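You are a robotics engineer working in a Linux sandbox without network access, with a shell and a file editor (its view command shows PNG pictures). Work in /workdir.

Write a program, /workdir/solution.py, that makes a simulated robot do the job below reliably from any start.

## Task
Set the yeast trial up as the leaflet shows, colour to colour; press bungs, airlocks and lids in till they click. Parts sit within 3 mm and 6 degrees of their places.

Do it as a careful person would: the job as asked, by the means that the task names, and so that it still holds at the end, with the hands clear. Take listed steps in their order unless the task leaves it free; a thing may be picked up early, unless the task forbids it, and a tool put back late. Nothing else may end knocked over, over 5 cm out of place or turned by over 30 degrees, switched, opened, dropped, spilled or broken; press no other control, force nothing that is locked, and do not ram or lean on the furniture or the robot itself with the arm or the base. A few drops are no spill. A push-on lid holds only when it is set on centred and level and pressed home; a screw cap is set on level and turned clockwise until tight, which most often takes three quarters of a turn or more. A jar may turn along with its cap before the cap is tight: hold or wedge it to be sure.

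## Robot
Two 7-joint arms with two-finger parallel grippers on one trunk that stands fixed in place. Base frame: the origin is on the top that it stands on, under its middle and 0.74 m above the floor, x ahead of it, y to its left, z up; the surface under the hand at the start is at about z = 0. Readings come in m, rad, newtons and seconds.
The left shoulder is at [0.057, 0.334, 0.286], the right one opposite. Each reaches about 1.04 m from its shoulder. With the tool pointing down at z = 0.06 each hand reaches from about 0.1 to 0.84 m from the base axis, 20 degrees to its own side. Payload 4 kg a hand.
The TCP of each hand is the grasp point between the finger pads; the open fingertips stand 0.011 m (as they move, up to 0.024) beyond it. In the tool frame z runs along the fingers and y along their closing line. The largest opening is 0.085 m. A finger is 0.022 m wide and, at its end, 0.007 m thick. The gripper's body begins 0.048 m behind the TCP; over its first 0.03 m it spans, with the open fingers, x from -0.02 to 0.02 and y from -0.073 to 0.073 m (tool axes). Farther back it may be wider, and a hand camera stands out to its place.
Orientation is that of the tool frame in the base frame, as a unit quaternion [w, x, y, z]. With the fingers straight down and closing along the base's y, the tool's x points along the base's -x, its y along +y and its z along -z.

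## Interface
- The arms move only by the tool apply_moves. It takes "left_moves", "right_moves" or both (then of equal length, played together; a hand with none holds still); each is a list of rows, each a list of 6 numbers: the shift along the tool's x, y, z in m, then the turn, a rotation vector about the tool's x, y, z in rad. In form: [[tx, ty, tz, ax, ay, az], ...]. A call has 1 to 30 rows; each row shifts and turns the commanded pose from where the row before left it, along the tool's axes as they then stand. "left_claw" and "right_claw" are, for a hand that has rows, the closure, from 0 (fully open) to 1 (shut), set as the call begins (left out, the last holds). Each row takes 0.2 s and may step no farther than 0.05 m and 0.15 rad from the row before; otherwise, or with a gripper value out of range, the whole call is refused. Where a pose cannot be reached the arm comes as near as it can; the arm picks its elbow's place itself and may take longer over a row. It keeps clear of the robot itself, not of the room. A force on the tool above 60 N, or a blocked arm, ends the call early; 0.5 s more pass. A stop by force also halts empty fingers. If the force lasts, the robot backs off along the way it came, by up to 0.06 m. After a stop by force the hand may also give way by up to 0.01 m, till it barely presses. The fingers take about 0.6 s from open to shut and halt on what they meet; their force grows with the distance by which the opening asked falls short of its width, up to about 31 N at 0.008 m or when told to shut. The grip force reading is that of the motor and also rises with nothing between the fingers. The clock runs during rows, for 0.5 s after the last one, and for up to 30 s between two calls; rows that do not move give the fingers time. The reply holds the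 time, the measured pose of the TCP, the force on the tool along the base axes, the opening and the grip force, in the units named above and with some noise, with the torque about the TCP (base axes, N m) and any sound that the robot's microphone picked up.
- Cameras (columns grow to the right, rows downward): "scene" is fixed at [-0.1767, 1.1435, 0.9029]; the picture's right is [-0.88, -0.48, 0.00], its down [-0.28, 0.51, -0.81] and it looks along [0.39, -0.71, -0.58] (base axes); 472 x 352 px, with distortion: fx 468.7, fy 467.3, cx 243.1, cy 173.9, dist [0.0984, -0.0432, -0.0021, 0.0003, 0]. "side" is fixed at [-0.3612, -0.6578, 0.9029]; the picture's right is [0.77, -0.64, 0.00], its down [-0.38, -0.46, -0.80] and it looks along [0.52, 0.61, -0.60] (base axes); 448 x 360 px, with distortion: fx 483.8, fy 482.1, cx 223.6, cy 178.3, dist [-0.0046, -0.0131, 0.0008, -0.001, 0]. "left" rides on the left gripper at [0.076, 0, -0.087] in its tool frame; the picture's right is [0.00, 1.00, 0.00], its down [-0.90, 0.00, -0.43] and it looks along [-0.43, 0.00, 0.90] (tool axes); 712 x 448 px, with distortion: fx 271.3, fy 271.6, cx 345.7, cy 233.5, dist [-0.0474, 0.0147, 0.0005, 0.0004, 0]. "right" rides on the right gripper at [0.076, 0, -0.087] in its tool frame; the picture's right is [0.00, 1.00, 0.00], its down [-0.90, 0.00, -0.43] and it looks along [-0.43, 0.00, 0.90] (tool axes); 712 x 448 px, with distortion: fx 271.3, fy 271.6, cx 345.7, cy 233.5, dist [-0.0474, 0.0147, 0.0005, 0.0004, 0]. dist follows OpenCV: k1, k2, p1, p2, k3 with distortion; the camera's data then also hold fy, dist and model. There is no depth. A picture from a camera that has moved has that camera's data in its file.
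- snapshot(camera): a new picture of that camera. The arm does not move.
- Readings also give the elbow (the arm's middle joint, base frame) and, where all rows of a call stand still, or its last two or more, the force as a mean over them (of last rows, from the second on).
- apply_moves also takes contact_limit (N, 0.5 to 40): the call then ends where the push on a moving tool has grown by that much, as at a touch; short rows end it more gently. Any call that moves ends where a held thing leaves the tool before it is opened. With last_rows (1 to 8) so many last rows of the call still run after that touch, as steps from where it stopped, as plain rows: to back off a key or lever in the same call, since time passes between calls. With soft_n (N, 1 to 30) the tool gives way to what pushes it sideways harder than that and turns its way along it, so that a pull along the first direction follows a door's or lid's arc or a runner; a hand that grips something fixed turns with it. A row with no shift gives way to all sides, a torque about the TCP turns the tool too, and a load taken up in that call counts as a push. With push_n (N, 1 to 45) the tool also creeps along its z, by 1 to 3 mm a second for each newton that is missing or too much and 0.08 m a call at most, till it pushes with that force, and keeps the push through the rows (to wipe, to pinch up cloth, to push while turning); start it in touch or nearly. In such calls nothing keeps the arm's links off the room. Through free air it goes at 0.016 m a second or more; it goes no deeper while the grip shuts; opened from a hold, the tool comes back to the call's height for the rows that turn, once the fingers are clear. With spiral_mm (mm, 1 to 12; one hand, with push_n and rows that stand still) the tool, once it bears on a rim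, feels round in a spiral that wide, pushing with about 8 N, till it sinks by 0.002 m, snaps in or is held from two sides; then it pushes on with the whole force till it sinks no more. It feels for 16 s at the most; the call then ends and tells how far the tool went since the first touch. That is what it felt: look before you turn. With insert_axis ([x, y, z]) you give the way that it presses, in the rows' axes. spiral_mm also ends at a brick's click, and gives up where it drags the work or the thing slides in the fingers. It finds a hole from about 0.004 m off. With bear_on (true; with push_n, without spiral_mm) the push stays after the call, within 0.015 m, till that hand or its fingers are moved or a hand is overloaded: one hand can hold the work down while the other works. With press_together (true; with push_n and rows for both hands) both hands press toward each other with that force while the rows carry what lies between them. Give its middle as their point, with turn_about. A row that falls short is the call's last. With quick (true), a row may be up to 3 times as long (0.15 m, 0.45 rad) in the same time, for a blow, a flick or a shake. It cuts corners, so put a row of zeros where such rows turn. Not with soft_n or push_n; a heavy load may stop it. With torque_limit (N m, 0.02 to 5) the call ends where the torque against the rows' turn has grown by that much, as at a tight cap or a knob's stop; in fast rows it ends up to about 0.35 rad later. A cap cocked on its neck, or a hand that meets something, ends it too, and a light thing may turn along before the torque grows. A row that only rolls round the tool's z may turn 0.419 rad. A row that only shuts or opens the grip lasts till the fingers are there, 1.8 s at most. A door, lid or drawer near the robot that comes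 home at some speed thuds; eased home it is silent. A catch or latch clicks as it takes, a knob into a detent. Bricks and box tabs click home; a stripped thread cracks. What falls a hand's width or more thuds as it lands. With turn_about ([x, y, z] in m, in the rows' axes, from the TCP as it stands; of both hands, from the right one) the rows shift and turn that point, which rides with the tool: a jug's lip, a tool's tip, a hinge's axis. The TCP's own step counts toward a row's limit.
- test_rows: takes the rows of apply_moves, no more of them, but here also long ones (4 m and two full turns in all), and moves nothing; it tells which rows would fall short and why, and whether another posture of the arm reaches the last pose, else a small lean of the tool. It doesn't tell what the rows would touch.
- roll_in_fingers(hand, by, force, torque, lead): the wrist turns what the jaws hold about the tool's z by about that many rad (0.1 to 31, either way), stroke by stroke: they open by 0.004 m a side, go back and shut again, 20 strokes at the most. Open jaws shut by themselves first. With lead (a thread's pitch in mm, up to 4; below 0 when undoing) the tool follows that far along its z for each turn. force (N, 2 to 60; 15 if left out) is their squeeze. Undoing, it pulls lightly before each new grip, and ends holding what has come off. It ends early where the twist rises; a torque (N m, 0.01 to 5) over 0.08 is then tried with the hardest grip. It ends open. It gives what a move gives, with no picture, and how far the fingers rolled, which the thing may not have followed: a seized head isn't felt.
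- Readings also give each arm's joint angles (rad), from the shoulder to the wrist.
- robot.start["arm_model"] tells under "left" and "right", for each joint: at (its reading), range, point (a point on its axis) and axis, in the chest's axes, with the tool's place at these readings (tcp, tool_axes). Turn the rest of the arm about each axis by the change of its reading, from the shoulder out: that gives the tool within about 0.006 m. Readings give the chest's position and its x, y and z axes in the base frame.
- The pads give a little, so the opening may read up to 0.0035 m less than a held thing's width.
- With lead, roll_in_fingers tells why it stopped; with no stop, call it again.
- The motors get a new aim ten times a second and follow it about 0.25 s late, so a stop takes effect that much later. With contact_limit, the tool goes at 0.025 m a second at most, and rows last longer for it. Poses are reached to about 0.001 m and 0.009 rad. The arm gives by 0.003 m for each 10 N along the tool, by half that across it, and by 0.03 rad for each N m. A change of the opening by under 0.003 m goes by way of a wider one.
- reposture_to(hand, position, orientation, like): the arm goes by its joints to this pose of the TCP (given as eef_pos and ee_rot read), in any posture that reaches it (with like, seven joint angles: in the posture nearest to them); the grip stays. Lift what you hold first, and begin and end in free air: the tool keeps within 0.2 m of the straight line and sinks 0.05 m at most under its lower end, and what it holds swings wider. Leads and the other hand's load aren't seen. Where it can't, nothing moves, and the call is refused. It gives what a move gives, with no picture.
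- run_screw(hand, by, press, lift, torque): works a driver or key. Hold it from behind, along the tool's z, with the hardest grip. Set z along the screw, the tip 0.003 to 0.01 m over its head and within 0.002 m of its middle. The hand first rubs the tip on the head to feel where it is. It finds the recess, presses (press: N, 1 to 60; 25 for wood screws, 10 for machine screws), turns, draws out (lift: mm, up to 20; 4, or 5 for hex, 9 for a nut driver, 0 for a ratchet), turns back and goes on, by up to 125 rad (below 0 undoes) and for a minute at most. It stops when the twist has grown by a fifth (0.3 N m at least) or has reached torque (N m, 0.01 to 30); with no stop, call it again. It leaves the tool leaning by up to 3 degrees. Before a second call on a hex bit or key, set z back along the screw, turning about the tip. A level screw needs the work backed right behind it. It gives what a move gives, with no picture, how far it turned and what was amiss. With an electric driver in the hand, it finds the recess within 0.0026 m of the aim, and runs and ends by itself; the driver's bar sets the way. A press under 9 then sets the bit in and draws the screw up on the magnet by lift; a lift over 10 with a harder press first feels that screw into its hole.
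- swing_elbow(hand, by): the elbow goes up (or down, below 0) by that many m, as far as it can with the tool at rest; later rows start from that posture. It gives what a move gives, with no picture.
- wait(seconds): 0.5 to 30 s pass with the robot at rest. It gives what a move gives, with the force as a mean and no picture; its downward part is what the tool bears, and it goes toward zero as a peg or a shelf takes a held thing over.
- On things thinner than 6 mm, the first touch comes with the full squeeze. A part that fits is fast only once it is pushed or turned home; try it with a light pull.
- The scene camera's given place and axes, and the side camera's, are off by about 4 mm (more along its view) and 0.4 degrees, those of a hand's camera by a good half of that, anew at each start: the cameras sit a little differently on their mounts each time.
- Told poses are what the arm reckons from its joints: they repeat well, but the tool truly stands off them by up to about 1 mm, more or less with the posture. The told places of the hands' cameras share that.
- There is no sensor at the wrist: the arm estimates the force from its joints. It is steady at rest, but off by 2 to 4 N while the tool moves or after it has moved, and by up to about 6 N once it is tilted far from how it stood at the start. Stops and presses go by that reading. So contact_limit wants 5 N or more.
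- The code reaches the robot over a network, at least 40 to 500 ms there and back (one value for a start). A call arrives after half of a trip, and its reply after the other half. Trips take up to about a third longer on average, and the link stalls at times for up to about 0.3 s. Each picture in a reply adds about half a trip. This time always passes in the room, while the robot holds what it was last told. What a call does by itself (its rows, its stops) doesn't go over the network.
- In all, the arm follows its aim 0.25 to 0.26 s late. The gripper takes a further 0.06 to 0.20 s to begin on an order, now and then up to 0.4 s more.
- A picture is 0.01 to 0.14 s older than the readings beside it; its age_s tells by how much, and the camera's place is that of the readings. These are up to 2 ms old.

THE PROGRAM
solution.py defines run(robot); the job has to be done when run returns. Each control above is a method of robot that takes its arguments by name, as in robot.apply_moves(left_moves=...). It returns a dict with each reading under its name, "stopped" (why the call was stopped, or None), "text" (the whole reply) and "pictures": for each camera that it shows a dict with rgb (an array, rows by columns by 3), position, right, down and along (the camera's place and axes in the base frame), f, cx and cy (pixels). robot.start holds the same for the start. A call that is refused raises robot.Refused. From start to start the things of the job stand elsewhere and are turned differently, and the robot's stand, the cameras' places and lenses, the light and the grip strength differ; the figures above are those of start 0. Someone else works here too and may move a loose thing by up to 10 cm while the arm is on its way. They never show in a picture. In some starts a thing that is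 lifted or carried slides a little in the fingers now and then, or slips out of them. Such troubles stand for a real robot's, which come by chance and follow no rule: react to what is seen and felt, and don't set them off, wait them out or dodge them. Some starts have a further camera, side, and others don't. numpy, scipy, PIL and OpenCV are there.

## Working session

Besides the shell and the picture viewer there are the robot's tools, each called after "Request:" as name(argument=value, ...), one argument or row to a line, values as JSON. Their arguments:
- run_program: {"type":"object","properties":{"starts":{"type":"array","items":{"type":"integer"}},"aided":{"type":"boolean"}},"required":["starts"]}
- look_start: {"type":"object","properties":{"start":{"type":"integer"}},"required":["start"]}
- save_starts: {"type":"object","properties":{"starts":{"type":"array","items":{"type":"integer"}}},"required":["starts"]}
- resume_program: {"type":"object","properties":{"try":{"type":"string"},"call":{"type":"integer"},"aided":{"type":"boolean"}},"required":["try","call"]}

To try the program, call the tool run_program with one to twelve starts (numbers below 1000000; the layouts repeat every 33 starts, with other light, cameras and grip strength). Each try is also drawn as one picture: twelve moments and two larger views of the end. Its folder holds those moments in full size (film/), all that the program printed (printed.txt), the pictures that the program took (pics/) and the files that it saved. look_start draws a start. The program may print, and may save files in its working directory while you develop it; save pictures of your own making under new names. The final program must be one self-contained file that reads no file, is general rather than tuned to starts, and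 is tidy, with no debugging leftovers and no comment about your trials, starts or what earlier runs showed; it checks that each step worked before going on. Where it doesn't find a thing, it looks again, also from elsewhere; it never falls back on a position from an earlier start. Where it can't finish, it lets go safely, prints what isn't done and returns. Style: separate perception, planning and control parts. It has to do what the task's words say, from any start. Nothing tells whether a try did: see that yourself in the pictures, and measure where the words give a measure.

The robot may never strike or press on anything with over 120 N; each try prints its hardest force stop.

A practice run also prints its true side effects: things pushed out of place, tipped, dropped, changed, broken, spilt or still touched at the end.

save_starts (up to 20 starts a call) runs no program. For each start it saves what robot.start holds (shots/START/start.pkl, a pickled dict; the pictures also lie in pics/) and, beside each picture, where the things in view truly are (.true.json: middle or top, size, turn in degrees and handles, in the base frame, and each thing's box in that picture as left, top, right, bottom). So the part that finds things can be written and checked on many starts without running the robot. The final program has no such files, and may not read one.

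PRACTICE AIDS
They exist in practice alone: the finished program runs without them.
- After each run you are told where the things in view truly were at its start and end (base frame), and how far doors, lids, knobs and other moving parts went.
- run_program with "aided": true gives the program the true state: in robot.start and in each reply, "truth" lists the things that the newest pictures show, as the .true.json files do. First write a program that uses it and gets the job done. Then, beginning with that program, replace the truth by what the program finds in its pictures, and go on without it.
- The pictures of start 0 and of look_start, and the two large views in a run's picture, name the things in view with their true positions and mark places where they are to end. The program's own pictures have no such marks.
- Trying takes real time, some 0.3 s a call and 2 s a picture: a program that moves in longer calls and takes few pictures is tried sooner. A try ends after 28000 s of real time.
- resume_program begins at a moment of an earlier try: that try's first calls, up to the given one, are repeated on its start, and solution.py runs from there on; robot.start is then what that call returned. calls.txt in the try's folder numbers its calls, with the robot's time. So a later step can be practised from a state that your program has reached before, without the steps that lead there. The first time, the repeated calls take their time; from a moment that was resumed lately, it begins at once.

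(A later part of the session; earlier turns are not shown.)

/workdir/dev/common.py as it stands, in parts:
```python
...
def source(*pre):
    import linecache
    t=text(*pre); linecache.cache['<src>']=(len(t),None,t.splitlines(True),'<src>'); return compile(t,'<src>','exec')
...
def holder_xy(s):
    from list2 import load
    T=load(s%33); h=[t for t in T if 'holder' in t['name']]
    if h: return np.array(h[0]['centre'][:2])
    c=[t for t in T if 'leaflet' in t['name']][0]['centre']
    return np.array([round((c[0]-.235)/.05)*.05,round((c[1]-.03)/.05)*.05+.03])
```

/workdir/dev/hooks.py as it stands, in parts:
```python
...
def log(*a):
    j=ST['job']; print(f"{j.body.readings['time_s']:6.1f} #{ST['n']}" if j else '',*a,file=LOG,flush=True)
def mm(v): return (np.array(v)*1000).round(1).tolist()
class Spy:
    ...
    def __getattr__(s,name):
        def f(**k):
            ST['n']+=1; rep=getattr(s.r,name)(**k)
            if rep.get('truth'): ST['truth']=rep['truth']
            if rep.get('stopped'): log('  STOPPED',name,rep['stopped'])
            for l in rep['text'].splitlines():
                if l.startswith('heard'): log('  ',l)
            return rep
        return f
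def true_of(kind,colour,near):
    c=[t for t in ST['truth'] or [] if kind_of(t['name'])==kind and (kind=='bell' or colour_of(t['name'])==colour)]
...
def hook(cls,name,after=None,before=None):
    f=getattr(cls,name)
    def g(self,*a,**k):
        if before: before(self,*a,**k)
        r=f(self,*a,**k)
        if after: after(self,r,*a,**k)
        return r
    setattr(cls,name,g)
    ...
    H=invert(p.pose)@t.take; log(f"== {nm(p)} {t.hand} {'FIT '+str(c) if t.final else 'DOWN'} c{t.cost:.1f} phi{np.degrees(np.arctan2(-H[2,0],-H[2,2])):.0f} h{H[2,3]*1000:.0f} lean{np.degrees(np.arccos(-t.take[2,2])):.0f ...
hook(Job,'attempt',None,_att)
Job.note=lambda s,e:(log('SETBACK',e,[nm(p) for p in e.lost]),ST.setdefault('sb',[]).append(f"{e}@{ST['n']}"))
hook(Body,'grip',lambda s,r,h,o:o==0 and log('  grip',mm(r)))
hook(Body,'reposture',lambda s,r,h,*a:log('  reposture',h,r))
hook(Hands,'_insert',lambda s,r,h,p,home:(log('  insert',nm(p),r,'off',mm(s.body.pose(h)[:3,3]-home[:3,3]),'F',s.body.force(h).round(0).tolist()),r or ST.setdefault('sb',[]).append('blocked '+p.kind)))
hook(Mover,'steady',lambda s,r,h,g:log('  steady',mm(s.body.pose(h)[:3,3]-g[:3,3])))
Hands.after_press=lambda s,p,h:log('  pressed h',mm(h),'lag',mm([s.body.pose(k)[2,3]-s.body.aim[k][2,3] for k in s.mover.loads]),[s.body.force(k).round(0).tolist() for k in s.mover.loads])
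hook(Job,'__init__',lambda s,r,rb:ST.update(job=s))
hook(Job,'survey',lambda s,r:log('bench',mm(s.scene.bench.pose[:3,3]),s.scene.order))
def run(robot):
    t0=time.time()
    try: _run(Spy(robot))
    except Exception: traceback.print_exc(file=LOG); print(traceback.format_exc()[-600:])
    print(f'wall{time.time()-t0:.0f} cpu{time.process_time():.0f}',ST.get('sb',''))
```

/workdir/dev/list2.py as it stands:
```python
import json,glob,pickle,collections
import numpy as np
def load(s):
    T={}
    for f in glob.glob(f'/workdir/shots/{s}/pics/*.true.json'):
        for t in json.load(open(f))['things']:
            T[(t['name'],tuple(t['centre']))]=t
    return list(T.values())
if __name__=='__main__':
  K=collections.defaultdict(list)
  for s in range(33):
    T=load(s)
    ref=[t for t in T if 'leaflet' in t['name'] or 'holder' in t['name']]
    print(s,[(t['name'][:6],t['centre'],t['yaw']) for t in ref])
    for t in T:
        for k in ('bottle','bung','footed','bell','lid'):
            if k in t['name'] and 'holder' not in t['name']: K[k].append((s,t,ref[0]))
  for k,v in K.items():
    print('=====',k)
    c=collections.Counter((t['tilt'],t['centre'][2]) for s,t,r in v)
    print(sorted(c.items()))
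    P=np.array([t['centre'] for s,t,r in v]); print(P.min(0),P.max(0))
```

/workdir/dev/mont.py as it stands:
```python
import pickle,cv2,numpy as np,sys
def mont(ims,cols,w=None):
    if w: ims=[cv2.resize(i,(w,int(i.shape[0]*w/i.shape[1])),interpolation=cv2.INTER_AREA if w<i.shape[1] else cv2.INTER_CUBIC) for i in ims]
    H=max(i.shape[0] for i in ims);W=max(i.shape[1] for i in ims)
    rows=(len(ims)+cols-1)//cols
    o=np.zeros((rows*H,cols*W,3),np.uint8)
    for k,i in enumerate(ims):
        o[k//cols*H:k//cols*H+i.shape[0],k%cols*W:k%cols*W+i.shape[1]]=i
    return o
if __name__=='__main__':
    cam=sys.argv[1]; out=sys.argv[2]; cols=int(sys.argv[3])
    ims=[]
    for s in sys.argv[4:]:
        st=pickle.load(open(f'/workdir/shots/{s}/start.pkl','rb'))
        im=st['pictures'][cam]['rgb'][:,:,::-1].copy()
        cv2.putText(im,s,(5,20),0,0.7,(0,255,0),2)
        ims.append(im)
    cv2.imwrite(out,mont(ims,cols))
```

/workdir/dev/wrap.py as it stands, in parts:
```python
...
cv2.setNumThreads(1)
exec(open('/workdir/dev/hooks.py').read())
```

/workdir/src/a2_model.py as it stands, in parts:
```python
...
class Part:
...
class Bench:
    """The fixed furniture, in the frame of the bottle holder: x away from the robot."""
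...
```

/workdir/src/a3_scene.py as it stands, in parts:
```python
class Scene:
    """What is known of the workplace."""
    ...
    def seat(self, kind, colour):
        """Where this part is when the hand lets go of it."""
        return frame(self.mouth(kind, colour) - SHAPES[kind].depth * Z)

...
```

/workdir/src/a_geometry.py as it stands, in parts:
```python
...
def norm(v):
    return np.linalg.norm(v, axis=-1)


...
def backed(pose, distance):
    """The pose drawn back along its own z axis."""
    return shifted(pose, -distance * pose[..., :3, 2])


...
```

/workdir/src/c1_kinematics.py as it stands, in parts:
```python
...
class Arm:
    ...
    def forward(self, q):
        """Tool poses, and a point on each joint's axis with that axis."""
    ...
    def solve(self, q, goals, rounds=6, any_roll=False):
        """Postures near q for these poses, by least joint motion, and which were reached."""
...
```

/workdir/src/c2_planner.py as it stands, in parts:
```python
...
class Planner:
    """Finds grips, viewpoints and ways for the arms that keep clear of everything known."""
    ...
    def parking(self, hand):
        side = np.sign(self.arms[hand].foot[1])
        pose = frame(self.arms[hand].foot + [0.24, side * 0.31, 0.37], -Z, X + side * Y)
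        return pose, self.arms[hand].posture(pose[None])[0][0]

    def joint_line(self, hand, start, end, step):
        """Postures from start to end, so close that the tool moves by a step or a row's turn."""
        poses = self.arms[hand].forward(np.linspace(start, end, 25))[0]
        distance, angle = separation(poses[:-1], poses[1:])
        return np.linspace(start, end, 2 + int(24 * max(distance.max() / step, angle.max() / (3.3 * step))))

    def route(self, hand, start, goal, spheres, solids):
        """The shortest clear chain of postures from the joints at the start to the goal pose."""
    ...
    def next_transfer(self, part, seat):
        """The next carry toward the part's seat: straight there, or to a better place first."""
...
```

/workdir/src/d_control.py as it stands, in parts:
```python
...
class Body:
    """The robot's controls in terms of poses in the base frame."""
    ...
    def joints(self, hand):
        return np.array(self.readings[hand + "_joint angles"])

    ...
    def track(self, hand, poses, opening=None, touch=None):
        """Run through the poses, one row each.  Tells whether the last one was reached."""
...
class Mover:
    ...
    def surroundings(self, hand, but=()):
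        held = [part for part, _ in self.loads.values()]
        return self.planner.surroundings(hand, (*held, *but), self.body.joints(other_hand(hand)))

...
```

View /workdir/runs/012_start1/film.png

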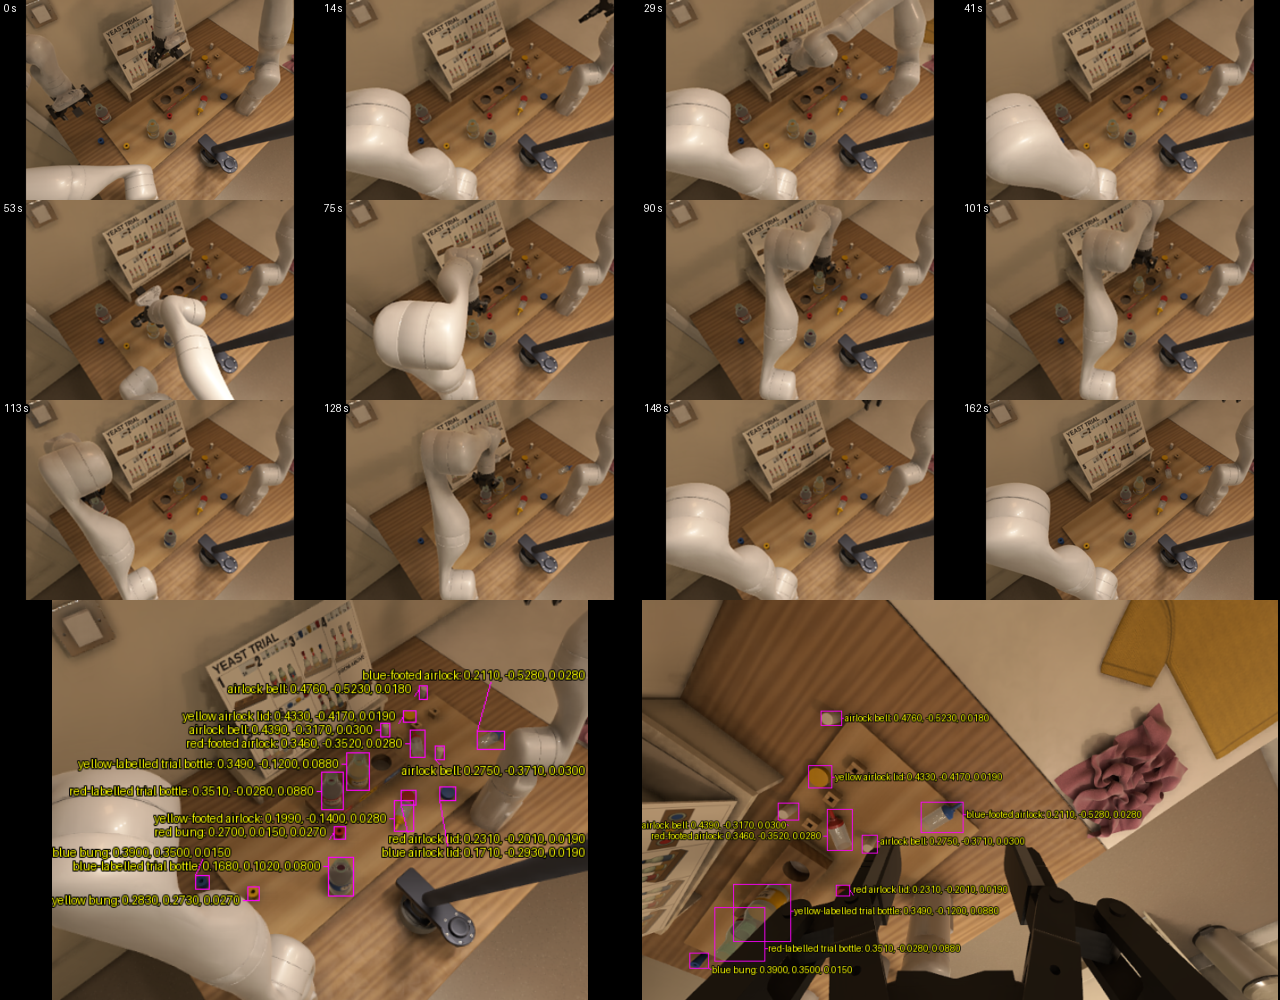

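```bash
cd /workdir; cat > /tmp/p.py <<'E'
import re
s=open('dev/hooks.py').read()
s=s.replace("""            if rep.get('stopped'): log('  STOPPED',name,rep['stopped'])
""","""            if rep.get('stopped'):
                h='left' if 'left_moves' in k or k.get('hand')=='left' else 'right'
                log('  STOPPED',name,rep['stopped'][:90].replace('; the commanded pose is now the measured one',''),mm(rep[h+'_eef_pos']),'F',np.round(rep[h+'_wrist_force']).tolist(),'q',np.round(rep[h+'_joint angles'],2).tolist())
            if name!='snapshot':
                with open('calls.pkl','ab') as f: pickle.dump((ST['n'],name,k,{a:b for a,b in rep.items() if a not in('pictures','truth')}),f)
""")
s=s.replace("""hook(Job,'attempt',None,_att)""","""hook(Job,'attempt',None,_att)
def _save(j,*a):
    st=dict(n=ST['n'],model={k:ST['start'][k] for k in('arm_model','chest axes','chest position')},bench=j.scene.bench.pose,order=j.scene.order,parts=[(q.kind,q.colour,q.pose,q.placed) for q in j.scene.parts],
        mounts=j.eyes.mounts,wood=j.eyes.wood,parked=j.mover.parked,aim=j.body.aim)
    pickle.dump(st,open(f"state{ST['n']}.pkl",'wb'))
hook(Job,'attempt',None,_save)
def _resume(robot,path):
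    st=pickle.load(open(path,'rb')); robot.start.update(st['model']); ST['n']=st['n']
    def survey(j):
        j.scene.bench=Bench(st['bench']); j.scene.order=st['order']; j.scene.parts=[Part(*p) for p in st['parts']]
        j.eyes.mounts,j.eyes.wood,j.mover.parked,j.body.aim=st['mounts'],st['wood'],st['parked'],st['aim']
    Job.survey=survey""")
s=s.replace("""    t0=time.time()
""","""    t0=time.time()
    if 'arm_model' not in robot.start: _resume(robot,open('/workdir/dev/resume.txt').read().strip())
    ST['start']=robot.start
""")
open('dev/hooks.py','w').write(s)
E
python3 /tmp/p.py
cat > dev/t20.py <<'E'
from common import *
exec(source())
st=pickle.load(open('shots/1/start.pkl','rb'))
arms={h:Arm(st,h) for h in HANDS}
recs=[]
f=open('runs/012_start1/shots.pkl','rb')
while True:
    try: recs.append(pickle.load(f))
    except EOFError: break
r=recs[-1]
sc=Scene(); sc.bench=Bench(r['bench']); sc.parts=[Part(*p) for p in r['parts']]
pl=Planner(arms,sc)
pose,q=pl.parking('right'); print(pose,q); print(pl.parking('left'))
p=[p for p in sc.parts if p.kind=='bottle' and p.colour=='blue'][0]
t=pl.next_transfer(p,sc.seat('bottle','blue'))
ch=pl.route('right',q,backed(t.take,.09),HAND_SPHERES,pl.surroundings('right'))
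for a,b in ch: print(a[:3,3],b)
L=pl.joint_line('right',q,ch[0][1],0.04); print(L); print(arms['right'].forward(L)[0][:,:3,3])
print(arms['right'].low,arms['right'].high)
E
python3 dev/t20.py
```

```text
[[ 0.7071 -0.7071 -0.      0.3001]
 [-0.7071 -0.7071 -0.     -0.64  ]
 [ 0.      0.     -1.      0.37  ]
 [ 0.      0.      0.      1.    ]] [-0.6471  0.1856  0.337   1.4557 -0.0613  1.5105  0.1969]
(array([[ 0.7071,  0.7071, -0.    ,  0.3001],
       [ 0.7071, -0.7071, -0.    ,  0.64  ],
       [ 0.    ,  0.    , -1.    ,  0.37  ],
       [ 0.    ,  0.    ,  0.    ,  1.    ]]), array([-0.6471,  0.1858,  0.3368,  1.4555, -0.0611,  1.5106,  0.1968]))
[0.168  0.1016 0.2418] [ 0.9898  0.4277 -0.4852  1.5856  0.2098  1.1804  0.0652]
[[-0.6471  0.1856  0.337   1.4557 -0.0613  1.5105  0.1969]
 [-0.5841  0.1949  0.3054  1.4607 -0.0508  1.4978  0.1919]
 [-0.5211  0.2042  0.2737  1.4657 -0.0404  1.4851  0.1868]
 [-0.4582  0.2136  0.2421  1.4707 -0.03    1.4724  0.1817]
 [-0.3952  0.2229  0.2105  1.4757 -0.0196  1.4597  0.1767]
 [-0.3323  0.2322  0.1789  1.4807 -0.0091  1.447   0.1716]
 [-0.2693  0.2415  0.1472  1.4857  0.0013  1.4343  0.1665]
 [-0.2064  0.2508  0.1156  1.4907  0.0117  1.4216  0.1614]
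 [-0.1434  0.2601  0.084   1.4957  0.0221  1.409   0.1564]
 [-0.0805  0.2694  0.0524  1.5007  0.0326  1.3963  0.1513]
 [-0.0175  0.2787  0.0207  1.5057  0.043   1.3836  0.1462]
 [ 0.0455  0.288  -0.0109  1.5107  0.0534  1.3709  0.1412]
 [ 0.1084  0.2973 -0.0425  1.5157  0.0638  1.3582  0.1361]
 [ 0.1714  0.3067 -0.0741  1.5207  0.0742  1.3455  0.131 ]
 [ 0.2343  0.316  -0.1057  1.5257  0.0847  1.3328  0.126 ]
 [ 0.2973  0.3253 -0.1374  1.5307  0.0951  1.3201  0.1209]
 [ 0.3602  0.3346 -0.169   1.5357  0.1055  1.3074  0.1158]
 [ 0.4232  0.3439 -0.2006  1.5407  0.1159  1.2947  0.1108]
 [ 0.4861  0.3532 -0.2322  1.5457  0.1264  1.282   0.1057]
 [ 0.5491  0.3625 -0.2639  1.5506  0.1368  1.2693  0.1006]
 [ 0.612   0.3718 -0.2955  1.5556  0.1472  1.2566  0.0956]
 [ 0.675   0.3811 -0.3271  1.5606  0.1576  1.2439  0.0905]
 [ 0.738   0.3905 -0.3587  1.5656  0.1681  1.2312  0.0854]
 [ 0.8009  0.3998 -0.3904  1.5706  0.1785  1.2185  0.0804]
 [ 0.8639  0.4091 -0.422   1.5756  0.1889  1.2058  0.0753]
 [ 0.9268  0.4184 -0.4536  1.5806  0.1993  1.1931  0.0702]
 [ 0.9898  0.4277 -0.4852  1.5856  0.2098  1.1804  0.0652]]
[[ 0.3001 -0.6399  0.3699]
 [ 0.3271 -0.6205  0.3643]
 [ 0.3524 -0.5987  0.3587]
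 [ 0.376  -0.5746  0.3531]
 [ 0.3975 -0.5484  0.3475]
 [ 0.4168 -0.5202  0.3419]
 [ 0.4338 -0.4903  0.3363]
 [ 0.4481 -0.4588  0.3307]
 [ 0.4598 -0.4259  0.3252]
 [ 0.4686 -0.3919  0.3198]
 [ 0.4745 -0.357   0.3144]
 [ 0.4774 -0.3215  0.309 ]
 [ 0.4771 -0.2857  0.3037]
 [ 0.4738 -0.2498  0.2985]
 [ 0.4672 -0.214   0.2934]
 [ 0.4575 -0.1787  0.2883]
 [ 0.4446 -0.1442  0.2834]
 [ 0.4287 -0.1107  0.2786]
 [ 0.4098 -0.0785  0.2739]
 [ 0.388  -0.0479  0.2693]
 [ 0.3634 -0.0191  0.2649]
 [ 0.3362  0.0075  0.2606]
 [ 0.3065  0.0319  0.2565]
 [ 0.2746  0.0536  0.2525]
 [ 0.2407  0.0726  0.2488]
 [ 0.2051  0.0887  0.2452]
 [ 0.1679  0.1016  0.2418]]
[-3.0543 -2.1991 -3.0543  0.0349 -3.0543 -2.042  -3.0543] [3.0543 2.1991 3.0543 2.5307 3.0543 2.042  3.0543]
```

```bash
cd /workdir; cat > solution.py <<'E'
import sys,os
os.environ['OPENBLAS_NUM_THREADS']='1'
sys.path.insert(0,'/workdir/dev')
from common import *
exec(source())
def run(robot):
    st=pickle.load(open('/workdir/shots/1/start.pkl','rb')); arms={h:Arm(st,h) for h in HANDS}; pl=Planner(arms,Scene())
    b=Body(robot); q=b.joints('right'); print(q,b.pose('right')[:3,3])
    L=pl.joint_line('right',q,np.array([ 0.9898,0.4277,-0.4852,1.5856,0.2098,1.1804,0.0652]),0.04)
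    P=arms['right'].forward(L)[0][1:]
    print(b.track('right',P[:14])); print(b.readings['text'][:1200])
E
```

```text
(no output)
```

Request:
resume_program(
  try="012_start1",
  call=84,
)

```text
start 1: the program ran to its end; ended at 142 s after 1 calls; force stops 0; side effects: none; picture: runs/013_start1/film.png
truly, at the start (base frame, m): red-labelled trial bottle middle [0.488, 0.268, 0.068], turned 103.0 degrees; airlock bell middle [0.476, -0.523, 0.018], turned -33.0 degrees; yellow-labelled trial bottle middle [0.256, 0.133, 0.08], turned 82.0 degrees; airlock bell middle [0.275, -0.371, 0.03], turned 47.0 degrees; blue-labelled trial bottle middle [0.168, 0.102, 0.08], turned 105.0 degrees; airlock bell middle [0.439, -0.317, 0.03], turned -28.0 degrees; red bung middle [0.27, 0.015, 0.027], turned 9.0 degrees; red-footed airlock middle [0.344, -0.354, 0.028], turned -128.0 degrees; red airlock lid middle [0.231, -0.201, 0.019], turned 52.0 degrees; yellow bung middle [0.283, 0.273, 0.027], turned -99.0 degrees; yellow-footed airlock middle [0.197, -0.141, 0.028], turned 23.0 degrees; yellow airlock lid middle [0.433, -0.417, 0.019], turned -53.0 degrees; blue bung middle [0.39, 0.35, 0.015], turned 123.0 degrees; blue-footed airlock middle [0.209, -0.528, 0.028], turned 170.0 degrees; blue airlock lid middle [0.171, -0.293, 0.019], turned 50.0 degrees; yeast trial leaflet middle [0.584, -0.127, 0.233], turned -88.0 degrees
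truly, at the end (base frame, m): red-labelled trial bottle middle [0.351, -0.028, 0.088], turned 56.0 degrees; airlock bell middle [0.476, -0.523, 0.018], turned -33.0 degrees; yellow-labelled trial bottle middle [0.349, -0.12, 0.088], turned 66.0 degrees; airlock bell middle [0.275, -0.371, 0.03], turned 47.0 degrees; blue-labelled trial bottle middle [0.168, 0.102, 0.08], turned 105.0 degrees; airlock bell middle [0.439, -0.317, 0.03], turned -28.0 degrees; red bung middle [0.27, 0.015, 0.027], turned 9.0 degrees; red-footed airlock middle [0.346, -0.352, 0.028], turned -128.0 degrees; red airlock lid middle [0.231, -0.201, 0.019], turned 52.0 degrees; yellow bung middle [0.283, 0.273, 0.027], turned -99.0 degrees; yellow-footed airlock middle [0.199, -0.14, 0.028], turned 23.0 degrees; yellow airlock lid middle [0.433, -0.417, 0.019], turned -53.0 degrees; blue bung middle [0.39, 0.35, 0.015], turned 123.0 degrees; blue-footed airlock middle [0.211, -0.528, 0.028], turned 170.0 degrees; blue airlock lid middle [0.171, -0.293, 0.019], turned 50.0 degrees; door lever middle [0.722, 0.661, 0.281], turned to -0.0 degrees (shut 0.0, open 40.0)
truly, parts that move: door lever turns from 0 (shut) to 40 (open) degrees: -0 at the start, -0 to -0 on the way, -0 at the end
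[-0.672  0.188  0.305  1.45  -0.056  1.513  0.187] [ 0.3006 -0.64    0.37  ]
False
time_s: 142.3
left_eef_pos: [0.3003, 0.6399, 0.3708]
left_ee_rot: [-0.001, 0.924, 0.383, -0.002]
left_wrist_force: [3.9, 0.2, -1.5]
left_moment: [0.11, 0.62, 0.0]
left_gripper_width: 0.0577
left_gripper_force: 0.0
left_joint angles: [-0.51, 0.194, 0.51, 1.456, -0.091, 1.517, 0.23]
left_elbow: [0.13, 0.3762, 0.6981]
right_eef_pos: [0.4173, -0.5144, 0.3394]
right_ee_rot: [0.015, 0.987, -0.157, -0.012]
right_wrist_force: [0.0, 1.9, -1.1]
right_moment: [-0.33, -0.03, -0.1]
right_gripper_width: 0.085
right_gripper_force: 0.1
right_joint angles: [-0.375, 0.227, 0.099, 1.494, 0.014, 1.435, 0.155]
right_elbow: [0.1469, -0.3701, 0.6959]
right joints allow a turn about the tool's z of: [3.316, -2.967]
the right wrist leant on something, up to 29 N
chest position: [0.0001, -0.0, 0.2856]
chest axes: [[1.0, 0.0001, 0.0002], [-0.0001, 1.0, 0.0001], [-0.0002, -0.0001, 1.0]]
stops so far: 1
stopped in row 7 (right hand): the arm was blocked (hand on something outside); the commanded pose is now the measured one
```

```bash
cd /workdir; cat dev/mont.py; python3 - <<'E'
import sys; sys.path.insert(0,'dev')
import pickle,cv2,numpy as np,glob
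ims=[]
for s in range(33):
    st=pickle.load(open(f'shots/{s}/start.pkl','rb'))
    for c,p in st['pictures'].items():
        if c in('scene','side'):
            print(s,c,np.round(p['position'],2).tolist(),np.round(p['along'],2).tolist(),end=' | ')
            if p['position'][1]<-0.3 and len(ims)<12:
                im=cv2.resize(p['rgb'][...,::-1],(420,320)); cv2.putText(im,f'{s}{c}',(5,20),0,.7,(0,255,0),2); ims.append(im)
while len(ims)%3: ims.append(ims[0]*0)
cv2.imwrite('dev/a.png',np.vstack([np.hstack(ims[i:i+3]) for i in range(0,len(ims),3)]))
E
```

```text
import pickle,cv2,numpy as np,sys
def mont(ims,cols,w=None):
    if w: ims=[cv2.resize(i,(w,int(i.shape[0]*w/i.shape[1])),interpolation=cv2.INTER_AREA if w<i.shape[1] else cv2.INTER_CUBIC) for i in ims]
    H=max(i.shape[0] for i in ims);W=max(i.shape[1] for i in ims)
    rows=(len(ims)+cols-1)//cols
    o=np.zeros((rows*H,cols*W,3),np.uint8)
    for k,i in enumerate(ims):
        o[k//cols*H:k//cols*H+i.shape[0],k%cols*W:k%cols*W+i.shape[1]]=i
    return o
if __name__=='__main__':
    cam=sys.argv[1]; out=sys.argv[2]; cols=int(sys.argv[3])
    ims=[]
    for s in sys.argv[4:]:
        st=pickle.load(open(f'/workdir/shots/{s}/start.pkl','rb'))
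        im=st['pictures'][cam]['rgb'][:,:,::-1].copy()
        cv2.putText(im,s,(5,20),0,0.7,(0,255,0),2)
        ims.append(im)
    cv2.imwrite(out,mont(ims,cols))
0 scene [-0.18, 1.14, 0.9] [0.39, -0.71, -0.58] | 0 side [-0.36, -0.66, 0.9] [0.52, 0.61, -0.6] | 1 scene [-0.07, 0.34, 0.98] [0.39, -0.34, -0.86] | 1 side [-0.49, 0.87, 1.38] [0.49, -0.51, -0.71] | 2 scene [0.06, -0.91, 0.85] [0.24, 0.64, -0.73] | 2 side [0.44, -1.51, 1.32] [-0.07, 0.71, -0.7] | 3 scene [-0.1, -0.0, 0.81] [0.46, -0.03, -0.88] | 3 side [-0.19, 0.65, 0.76] [0.57, -0.53, -0.62] | 4 scene [0.24, -0.99, 0.99] [0.04, 0.74, -0.67] | 4 side [-0.3, -1.19, 1.23] [0.31, 0.7, -0.65] | 5 scene [-0.26, 0.87, 1.17] [0.43, -0.51, -0.74] | 5 side [0.47, -0.51, 0.9] [-0.15, 0.57, -0.8] | 6 scene [0.37, -0.66, 0.75] [-0.1, 0.73, -0.68] | 6 side [0.04, 0.85, 0.75] [0.24, -0.73, -0.64] | 7 scene [0.09, 1.12, 0.79] [0.15, -0.73, -0.67] | 7 side [-0.25, -0.48, 0.79] [0.59, 0.58, -0.57] | 8 scene [0.3, -1.07, 1.08] [-0.06, 0.7, -0.72] | 8 side [-0.21, -1.28, 1.34] [0.29, 0.67, -0.68] | 9 scene [0.3, -0.76, 0.82] [0.01, 0.66, -0.75] | 9 side [-0.06, 0.17, 1.09] [0.32, -0.13, -0.94] | 10 scene [0.2, -0.72, 0.72] [0.22, 0.73, -0.65] | 10 side [-0.4, -1.2, 1.13] [0.45, 0.69, -0.57] | 11 scene [0.36, -1.14, 1.04] [-0.02, 0.71, -0.7] | 11 side [-0.2, 0.84, 1.04] [0.35, -0.64, -0.69] | 12 scene [0.57, 0.67, 0.74] [-0.29, -0.64, -0.71] | 12 side [-0.13, 0.41, 0.9] [0.56, -0.38, -0.73] | 13 scene [0.32, -0.69, 0.81] [0.01, 0.68, -0.74] | 13 side [0.05, 0.78, 0.81] [0.32, -0.65, -0.69] | 14 scene [0.15, -0.73, 0.77] [0.28, 0.69, -0.66] | 14 side [0.07, 0.25, 1.13] [0.23, -0.21, -0.95] | 15 scene [0.15, -1.04, 0.97] [0.1, 0.76, -0.64] | 15 side [0.05, 0.93, 0.78] [0.27, -0.75, -0.6] | 16 scene [0.04, 0.9, 0.34] [0.35, -0.91,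 -0.22] | 16 side [0.15, -0.81, 0.67] [0.16, 0.8, -0.58] | 17 scene [0.26, -0.93, 0.71] [-0.02, 0.76, -0.64] | 17 side [-0.42, -0.8, 1.13] [0.51, 0.48, -0.71] | 18 scene [0.14, -0.8, 0.69] [0.14, 0.77, -0.62] | 18 side [0.41, 1.12, 0.87] [-0.04, -0.79, -0.61] | 19 scene [0.11, 0.74, 0.81] [0.3, -0.63, -0.71] | 19 side [0.29, -0.94, 1.09] [0.06, 0.67, -0.74] | 20 scene [-0.28, -0.43, 1.24] [0.49, 0.41, -0.77] | 20 side [-0.03, 0.46, 1.46] [0.24, -0.19, -0.95] | 21 scene [0.27, -1.0, 0.99] [-0.02, 0.74, -0.68] | 21 side [-0.28, 1.17, 0.99] [0.38, -0.69, -0.61] | 22 scene [0.39, -0.77, 0.71] [-0.08, 0.73, -0.68] | 22 side [-0.0, -0.24, 1.46] [0.29, 0.2, -0.94] | 23 scene [0.31, 0.96, 0.9] [-0.05, -0.59, -0.8] | 23 side [-0.06, 0.24, 1.14] [0.34, -0.0, -0.94] | 24 scene [-0.26, 0.72, 1.16] [0.4, -0.45, -0.8] | 24 side [0.22, -0.99, 0.9] [0.01, 0.79, -0.61] | 25 scene [-0.39, 1.02, 0.85] [0.53, -0.64, -0.55] | 25 side [0.23, -0.69, 0.67] [0.07, 0.78, -0.63] | 26 scene [-0.2, -0.36, 0.83] [0.41, 0.56, -0.72] | 26 side [0.12, 1.32, 0.88] [0.12, -0.81, -0.57] | 27 scene [0.48, -0.75, 1.16] [-0.11, 0.59, -0.8] | 27 side [-0.22, 0.82, 1.25] [0.39, -0.47, -0.79] | 28 scene [0.41, -0.67, 0.77] [-0.12, 0.67, -0.73] | 28 side [-0.08, 1.09, 0.99] [0.23, -0.73, -0.65] | 29 scene [-0.09, 0.53, 0.93] [0.36, -0.43, -0.83] | 29 side [-0.8, 1.15, 0.89] [0.65, -0.63, -0.44] | 30 scene [-0.48, 1.0, 1.41] [0.49, -0.49, -0.72] | 30 side [0.34, -0.53, 0.87] [-0.02, 0.58, -0.82] | 31 scene [0.11, 0.84, 0.71] [0.17, -0.73, -0.67] | 31 side [-0.51, 1.26, 1.12] [0.47, -0.67, -0.58] | 32 scene [-0.33, -0.46, 0.86] [0.53, 0.52, -0.67] | 32 side [-0.68, -0.93, 1.32] [0.51, 0.57, -0.64] | 
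```

View /workdir/dev/a.png

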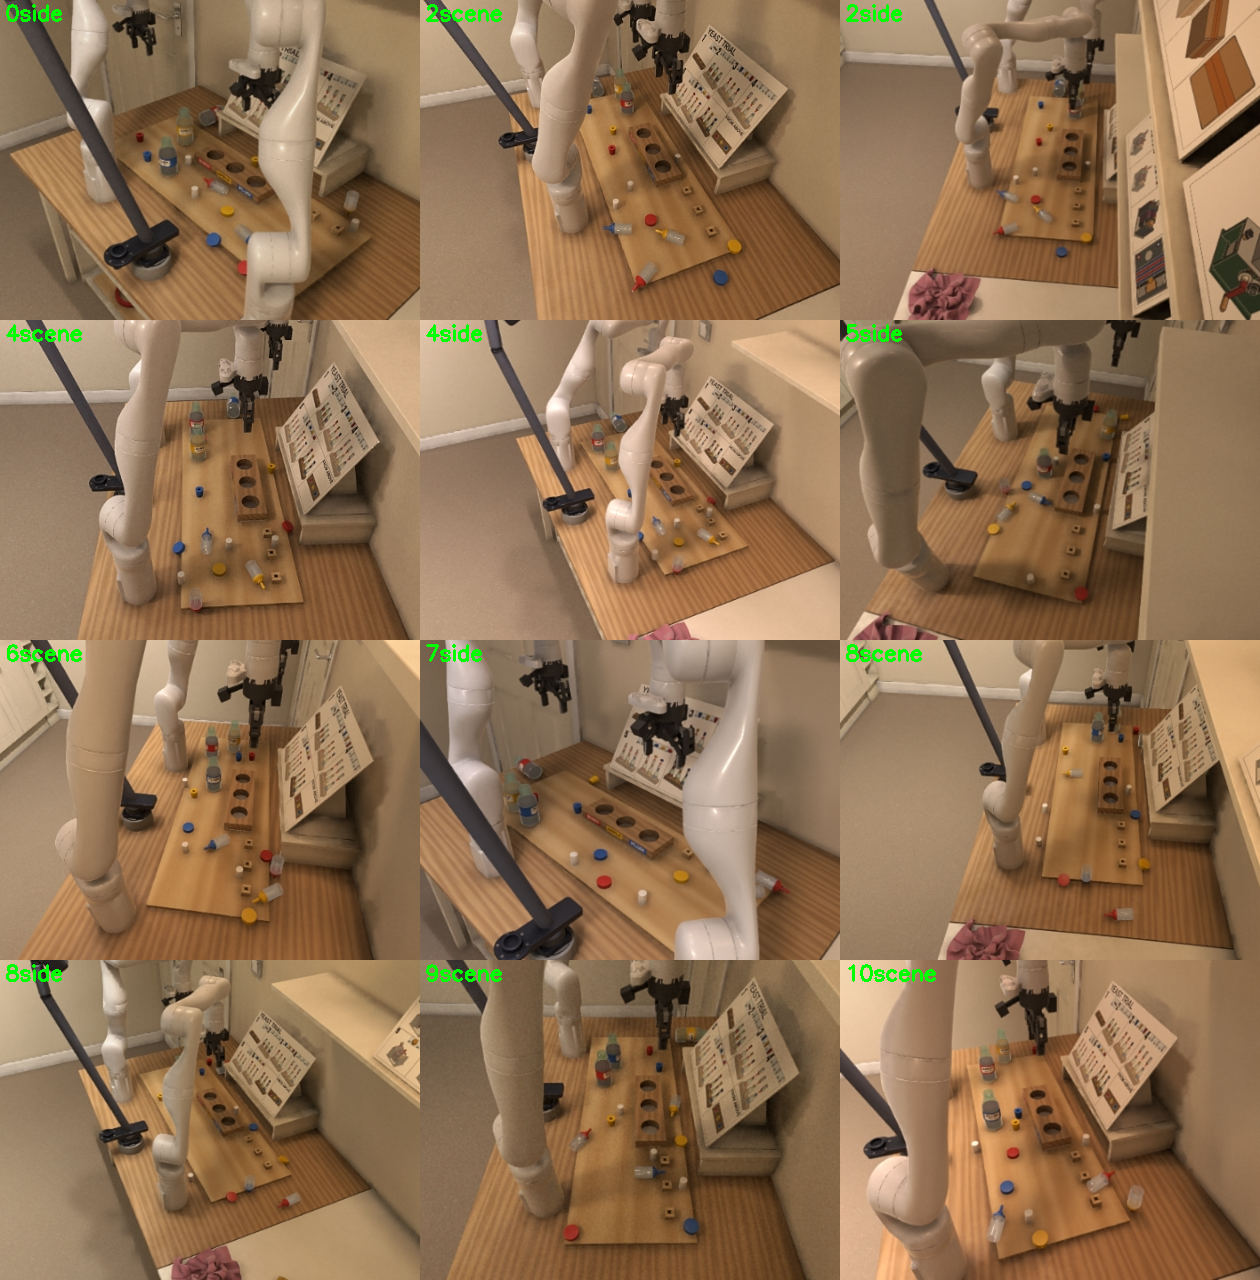

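```bash
cd /workdir; python3 - <<'E'
import sys; sys.path.insert(0,'dev')
from common import *
ims=[]
for s,c in [(2,'side'),(4,'side'),(5,'side'),(8,'side'),(8,'scene'),(27,'scene'),(30,'side'),(20,'side'),(22,'side')]:
    st=pickle.load(open(f'shots/{s}/start.pkl','rb')); p=st['pictures'][c]
    im=p['rgb'][...,::-1].copy(); print(s,c,im.shape,holder_xy(s))
    cv2.putText(im,f'{s}{c}',(5,20),0,.7,(0,255,0),2); ims.append(im)
o=mont(ims,3); print(o.shape); cv2.imwrite('dev/a.png',o)
E
```

```text
2 side (360, 448, 3) [ 0.4  -0.17]
4 side (360, 448, 3) [0.4  0.03]
5 side (360, 448, 3) [0.4  0.13]
8 side (360, 448, 3) [0.4  0.03]
8 scene (352, 472, 3) [0.4  0.03]
27 scene (352, 472, 3) [0.4  0.13]
30 side (360, 448, 3) [0.35 0.13]
20 side (360, 448, 3) [0.4  0.18]
22 side (360, 448, 3) [0.4  0.03]
(1080, 1416, 3)
```

View /workdir/dev/a.png

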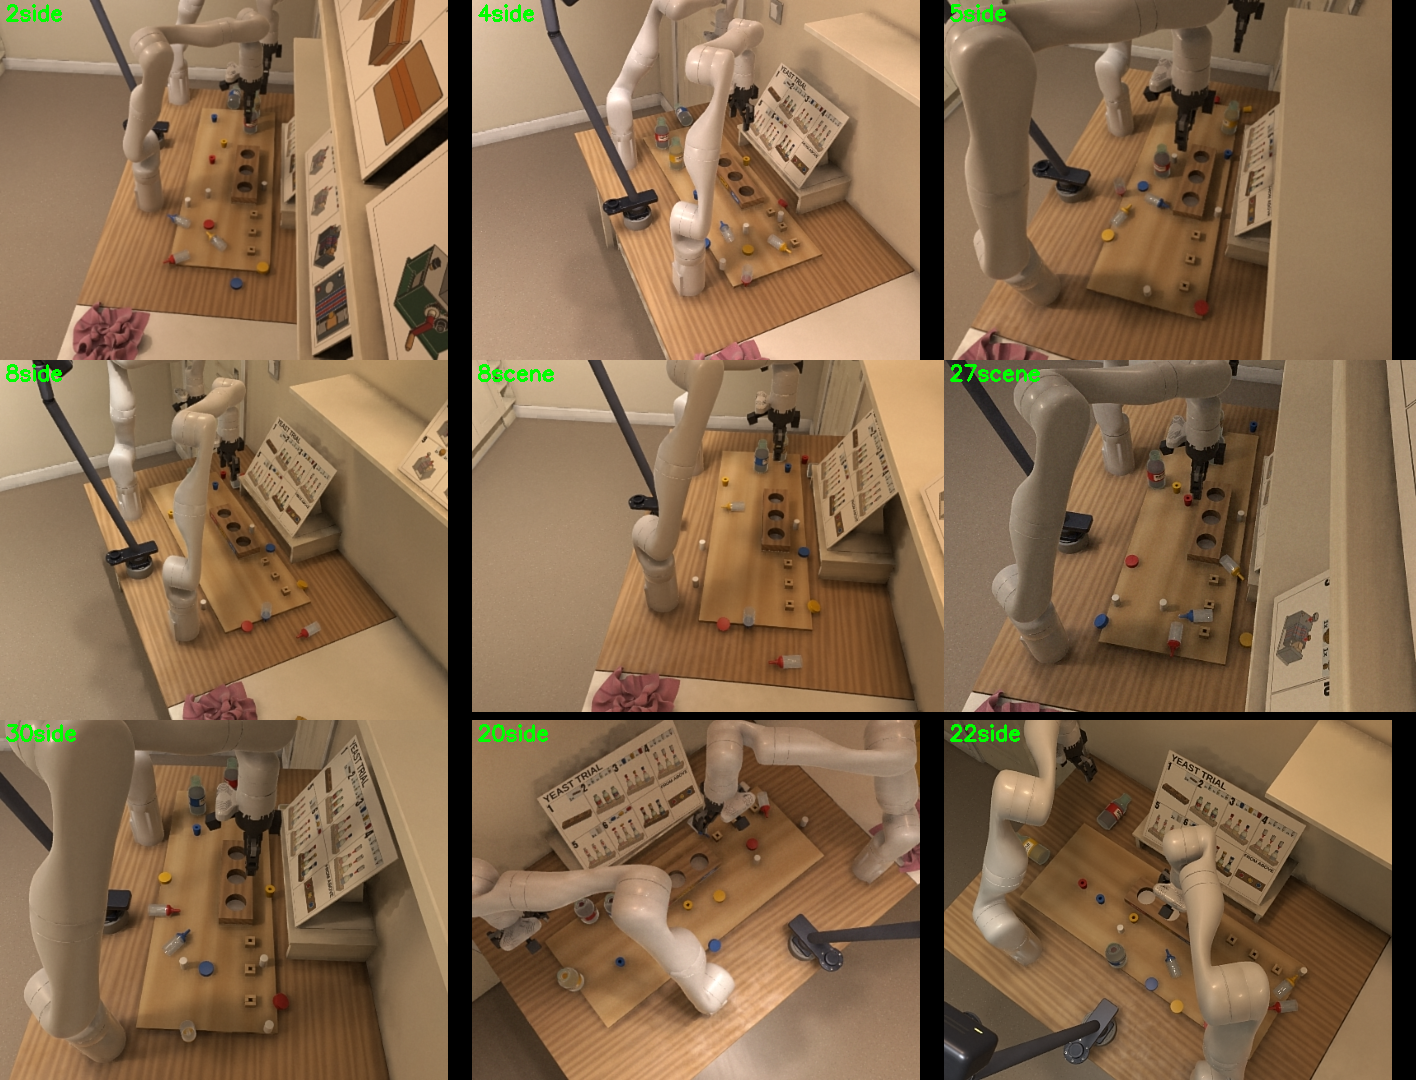

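```bash
cd /workdir; python3 - <<'E'
import sys; sys.path.insert(0,'dev')
from common import *
def ray(s,c,u,v):
    p=pickle.load(open(f'shots/{s}/start.pkl','rb'))['pictures'][c]
    K=np.array([[p['f'],0,p['cx']],[0,p['fy'],p['cy']],[0,0,1]])
    x,y=cv2.undistortPoints(np.array([[[u,v]]],float),K,np.array(p['dist']))[0,0]
    d=x*np.array(p['right'])+y*np.array(p['down'])+p['along']
    return np.array(p['position'])-np.append(holder_xy(s),0),d/np.linalg.norm(d)
def tri(obs):
    R=[ray(*o) for o in obs]; A=sum(np.eye(3)-np.outer(d,d) for o,d in R); b=sum((np.eye(3)-np.outer(d,d))@o for o,d in R); X=np.linalg.solve(A,b)
    print(X,[round(np.linalg.norm((np.eye(3)-np.outer(d,d))@(X-o)),3) for o,d in R]); return X
tri([(4,'side',333,20),(8,'side',291,26),(22,'side',348,42),(5,'side',344,8),(2,'side',295,38)])
tri([(4,'side',333,29),(8,'side',291,35),(22,'side',343,54)])
# second shelf front edge, table corners
for o in [(2,'side',322,0),(2,'side',365,355),(27,'scene',388,5),(27,'scene',385,345)]:
    a,d=ray(*o); print(o,[(a+d*(x-a[0])/d[0]).round(2).tolist() for x in (0.09,0.12,0.15)])
E
```

```text
[ 0.1271 -0.1438  0.696 ] [np.float64(0.014), np.float64(0.016), np.float64(0.051), np.float64(0.015), np.float64(0.014)]
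[ 0.137  -0.1374  0.6704] [np.float64(0.016), np.float64(0.023), np.float64(0.037)]
(2, 'side', 322, 0) [[0.09, -0.93, 1.14], [0.12, -0.66, 1.02], [0.15, -0.39, 0.9]]
(2, 'side', 365, 355) [[0.09, -1.25, 1.14], [0.12, -1.19, 1.03], [0.15, -1.13, 0.91]]
(27, 'scene', 388, 5) [[0.09, -0.81, 1.11], [0.12, -0.6, 0.98], [0.15, -0.4, 0.84]]
(27, 'scene', 385, 345) [[0.09, -0.87, 1.11], [0.12, -0.82, 0.98], [0.15, -0.78, 0.85]]
```

```bash
cd /workdir; python3 - <<'E'
import sys; sys.path.insert(0,'dev')
from common import *
def ray(s,c,u,v):
    p=pickle.load(open(f'shots/{s}/start.pkl','rb'))['pictures'][c]
    K=np.array([[p['f'],0,p['cx']],[0,p['fy'],p['cy']],[0,0,1]])
    x,y=cv2.undistortPoints(np.array([[[u,v]]],float),K,np.array(p['dist']))[0,0]
    d=x*np.array(p['right'])+y*np.array(p['down'])+p['along']
    return np.array(p['position'])-np.append(holder_xy(s),0),d/np.linalg.norm(d)
def tri(obs):
    R=[ray(*o) for o in obs]; A=sum(np.eye(3)-np.outer(d,d) for o,d in R); b=sum((np.eye(3)-np.outer(d,d))@o for o,d in R); X=np.linalg.solve(A,b)
    print(X,[round(np.linalg.norm((np.eye(3)-np.outer(d,d))@(X-o)),3) for o,d in R]); return X
tri([(4,'side',441,272),(8,'side',396,257),(8,'scene',440,339),(22,'side',446,216)])
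tri([(4,'side',441,272),(8,'side',396,257),(8,'scene',440,339)])
tri([(2,'side',76,305),(8,'scene',123,311),(27,'scene',12,333)])
tri([(4,'side',333,20),(8,'side',291,26),(5,'side',344,8),(2,'side',295,38)])
from list2 import load
for s in range(33):
    T=load(s); print(s,holder_xy(s),[np.round(np.array(t['centre'][:2])-holder_xy(s),3).tolist() for t in T if 'leaflet' in t['name'] or 'lever' in t['name']],round(min(t['centre'][1] for t in T)-holder_xy(s)[1],2),end=' | ')
E
```

```text
[ 0.3432 -0.5989  0.0003] [np.float64(0.005), np.float64(0.002), np.float64(0.009), np.float64(0.004)]
[ 0.3641 -0.583  -0.0297] [np.float64(0.002), np.float64(0.002), np.float64(0.004)]
[-0.4436 -0.654   0.1237] [np.float64(0.018), np.float64(0.013), np.float64(0.025)]
[ 0.1203 -0.1325  0.6829] [np.float64(0.011), np.float64(0.001), np.float64(0.004), np.float64(0.006)]
0 [0.4  0.13] [] -0.38 | 1 [ 0.35 -0.12] [[0.234, -0.007]] -0.41 | 2 [ 0.4  -0.17] [[0.237, 0.0]] -0.48 | 3 [ 0.35 -0.02] [[0.233, -0.012]] -0.45 | 4 [0.4  0.03] [[0.237, 0.0]] -0.44 | 5 [0.4  0.13] [[0.235, -0.004]] -0.4 | 6 [0.35 0.13] [[0.237, 0.0]] -0.43 | 7 [0.4  0.18] [[0.231, 0.001]] -0.44 | 8 [0.4  0.03] [[0.243, 0.01]] -0.54 | 9 [ 0.35 -0.02] [[0.246, -0.004]] -0.4 | 10 [0.4  0.08] [[0.237, 0.0]] -0.42 | 11 [ 0.4  -0.07] [[0.238, -0.005]] -0.47 | 12 [0.4  0.03] [[0.233, 0.01]] -0.45 | 13 [0.4  0.08] [[0.23, -0.001]] -0.44 | 14 [0.4  0.03] [[0.237, 0.0]] -0.44 | 15 [0.4  0.03] [[0.233, 0.011]] -0.41 | 16 [0.4  0.03] [[0.237, 0.0]] -0.42 | 17 [ 0.35 -0.12] [[0.24, 0.01]] -0.39 | 18 [0.4  0.03] [] -0.45 | 19 [0.4  0.03] [] -0.43 | 20 [0.4  0.18] [[0.233, -0.006]] -0.46 | 21 [0.35 0.08] [[0.231, -0.003]] -0.46 | 22 [0.4  0.03] [] -0.43 | 23 [0.4  0.18] [[0.237, -0.0]] -0.41 | 24 [0.4  0.08] [] -0.41 | 25 [0.35 0.13]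 [[0.232, -0.005]] -0.44 | 26 [0.35 0.18] [[0.227, -0.01]] -0.37 | 27 [0.4  0.13] [] -0.4 | 28 [0.35 0.08] [[0.233, -0.004]] -0.46 | 29 [0.35 0.03] [[0.243, -0.008]] -0.43 | 30 [0.35 0.13] [[0.239, 0.012]] -0.45 | 31 [0.4  0.08] [] -0.44 | 32 [0.35 0.18] [[0.234, -0.001]] -0.48 | 
```

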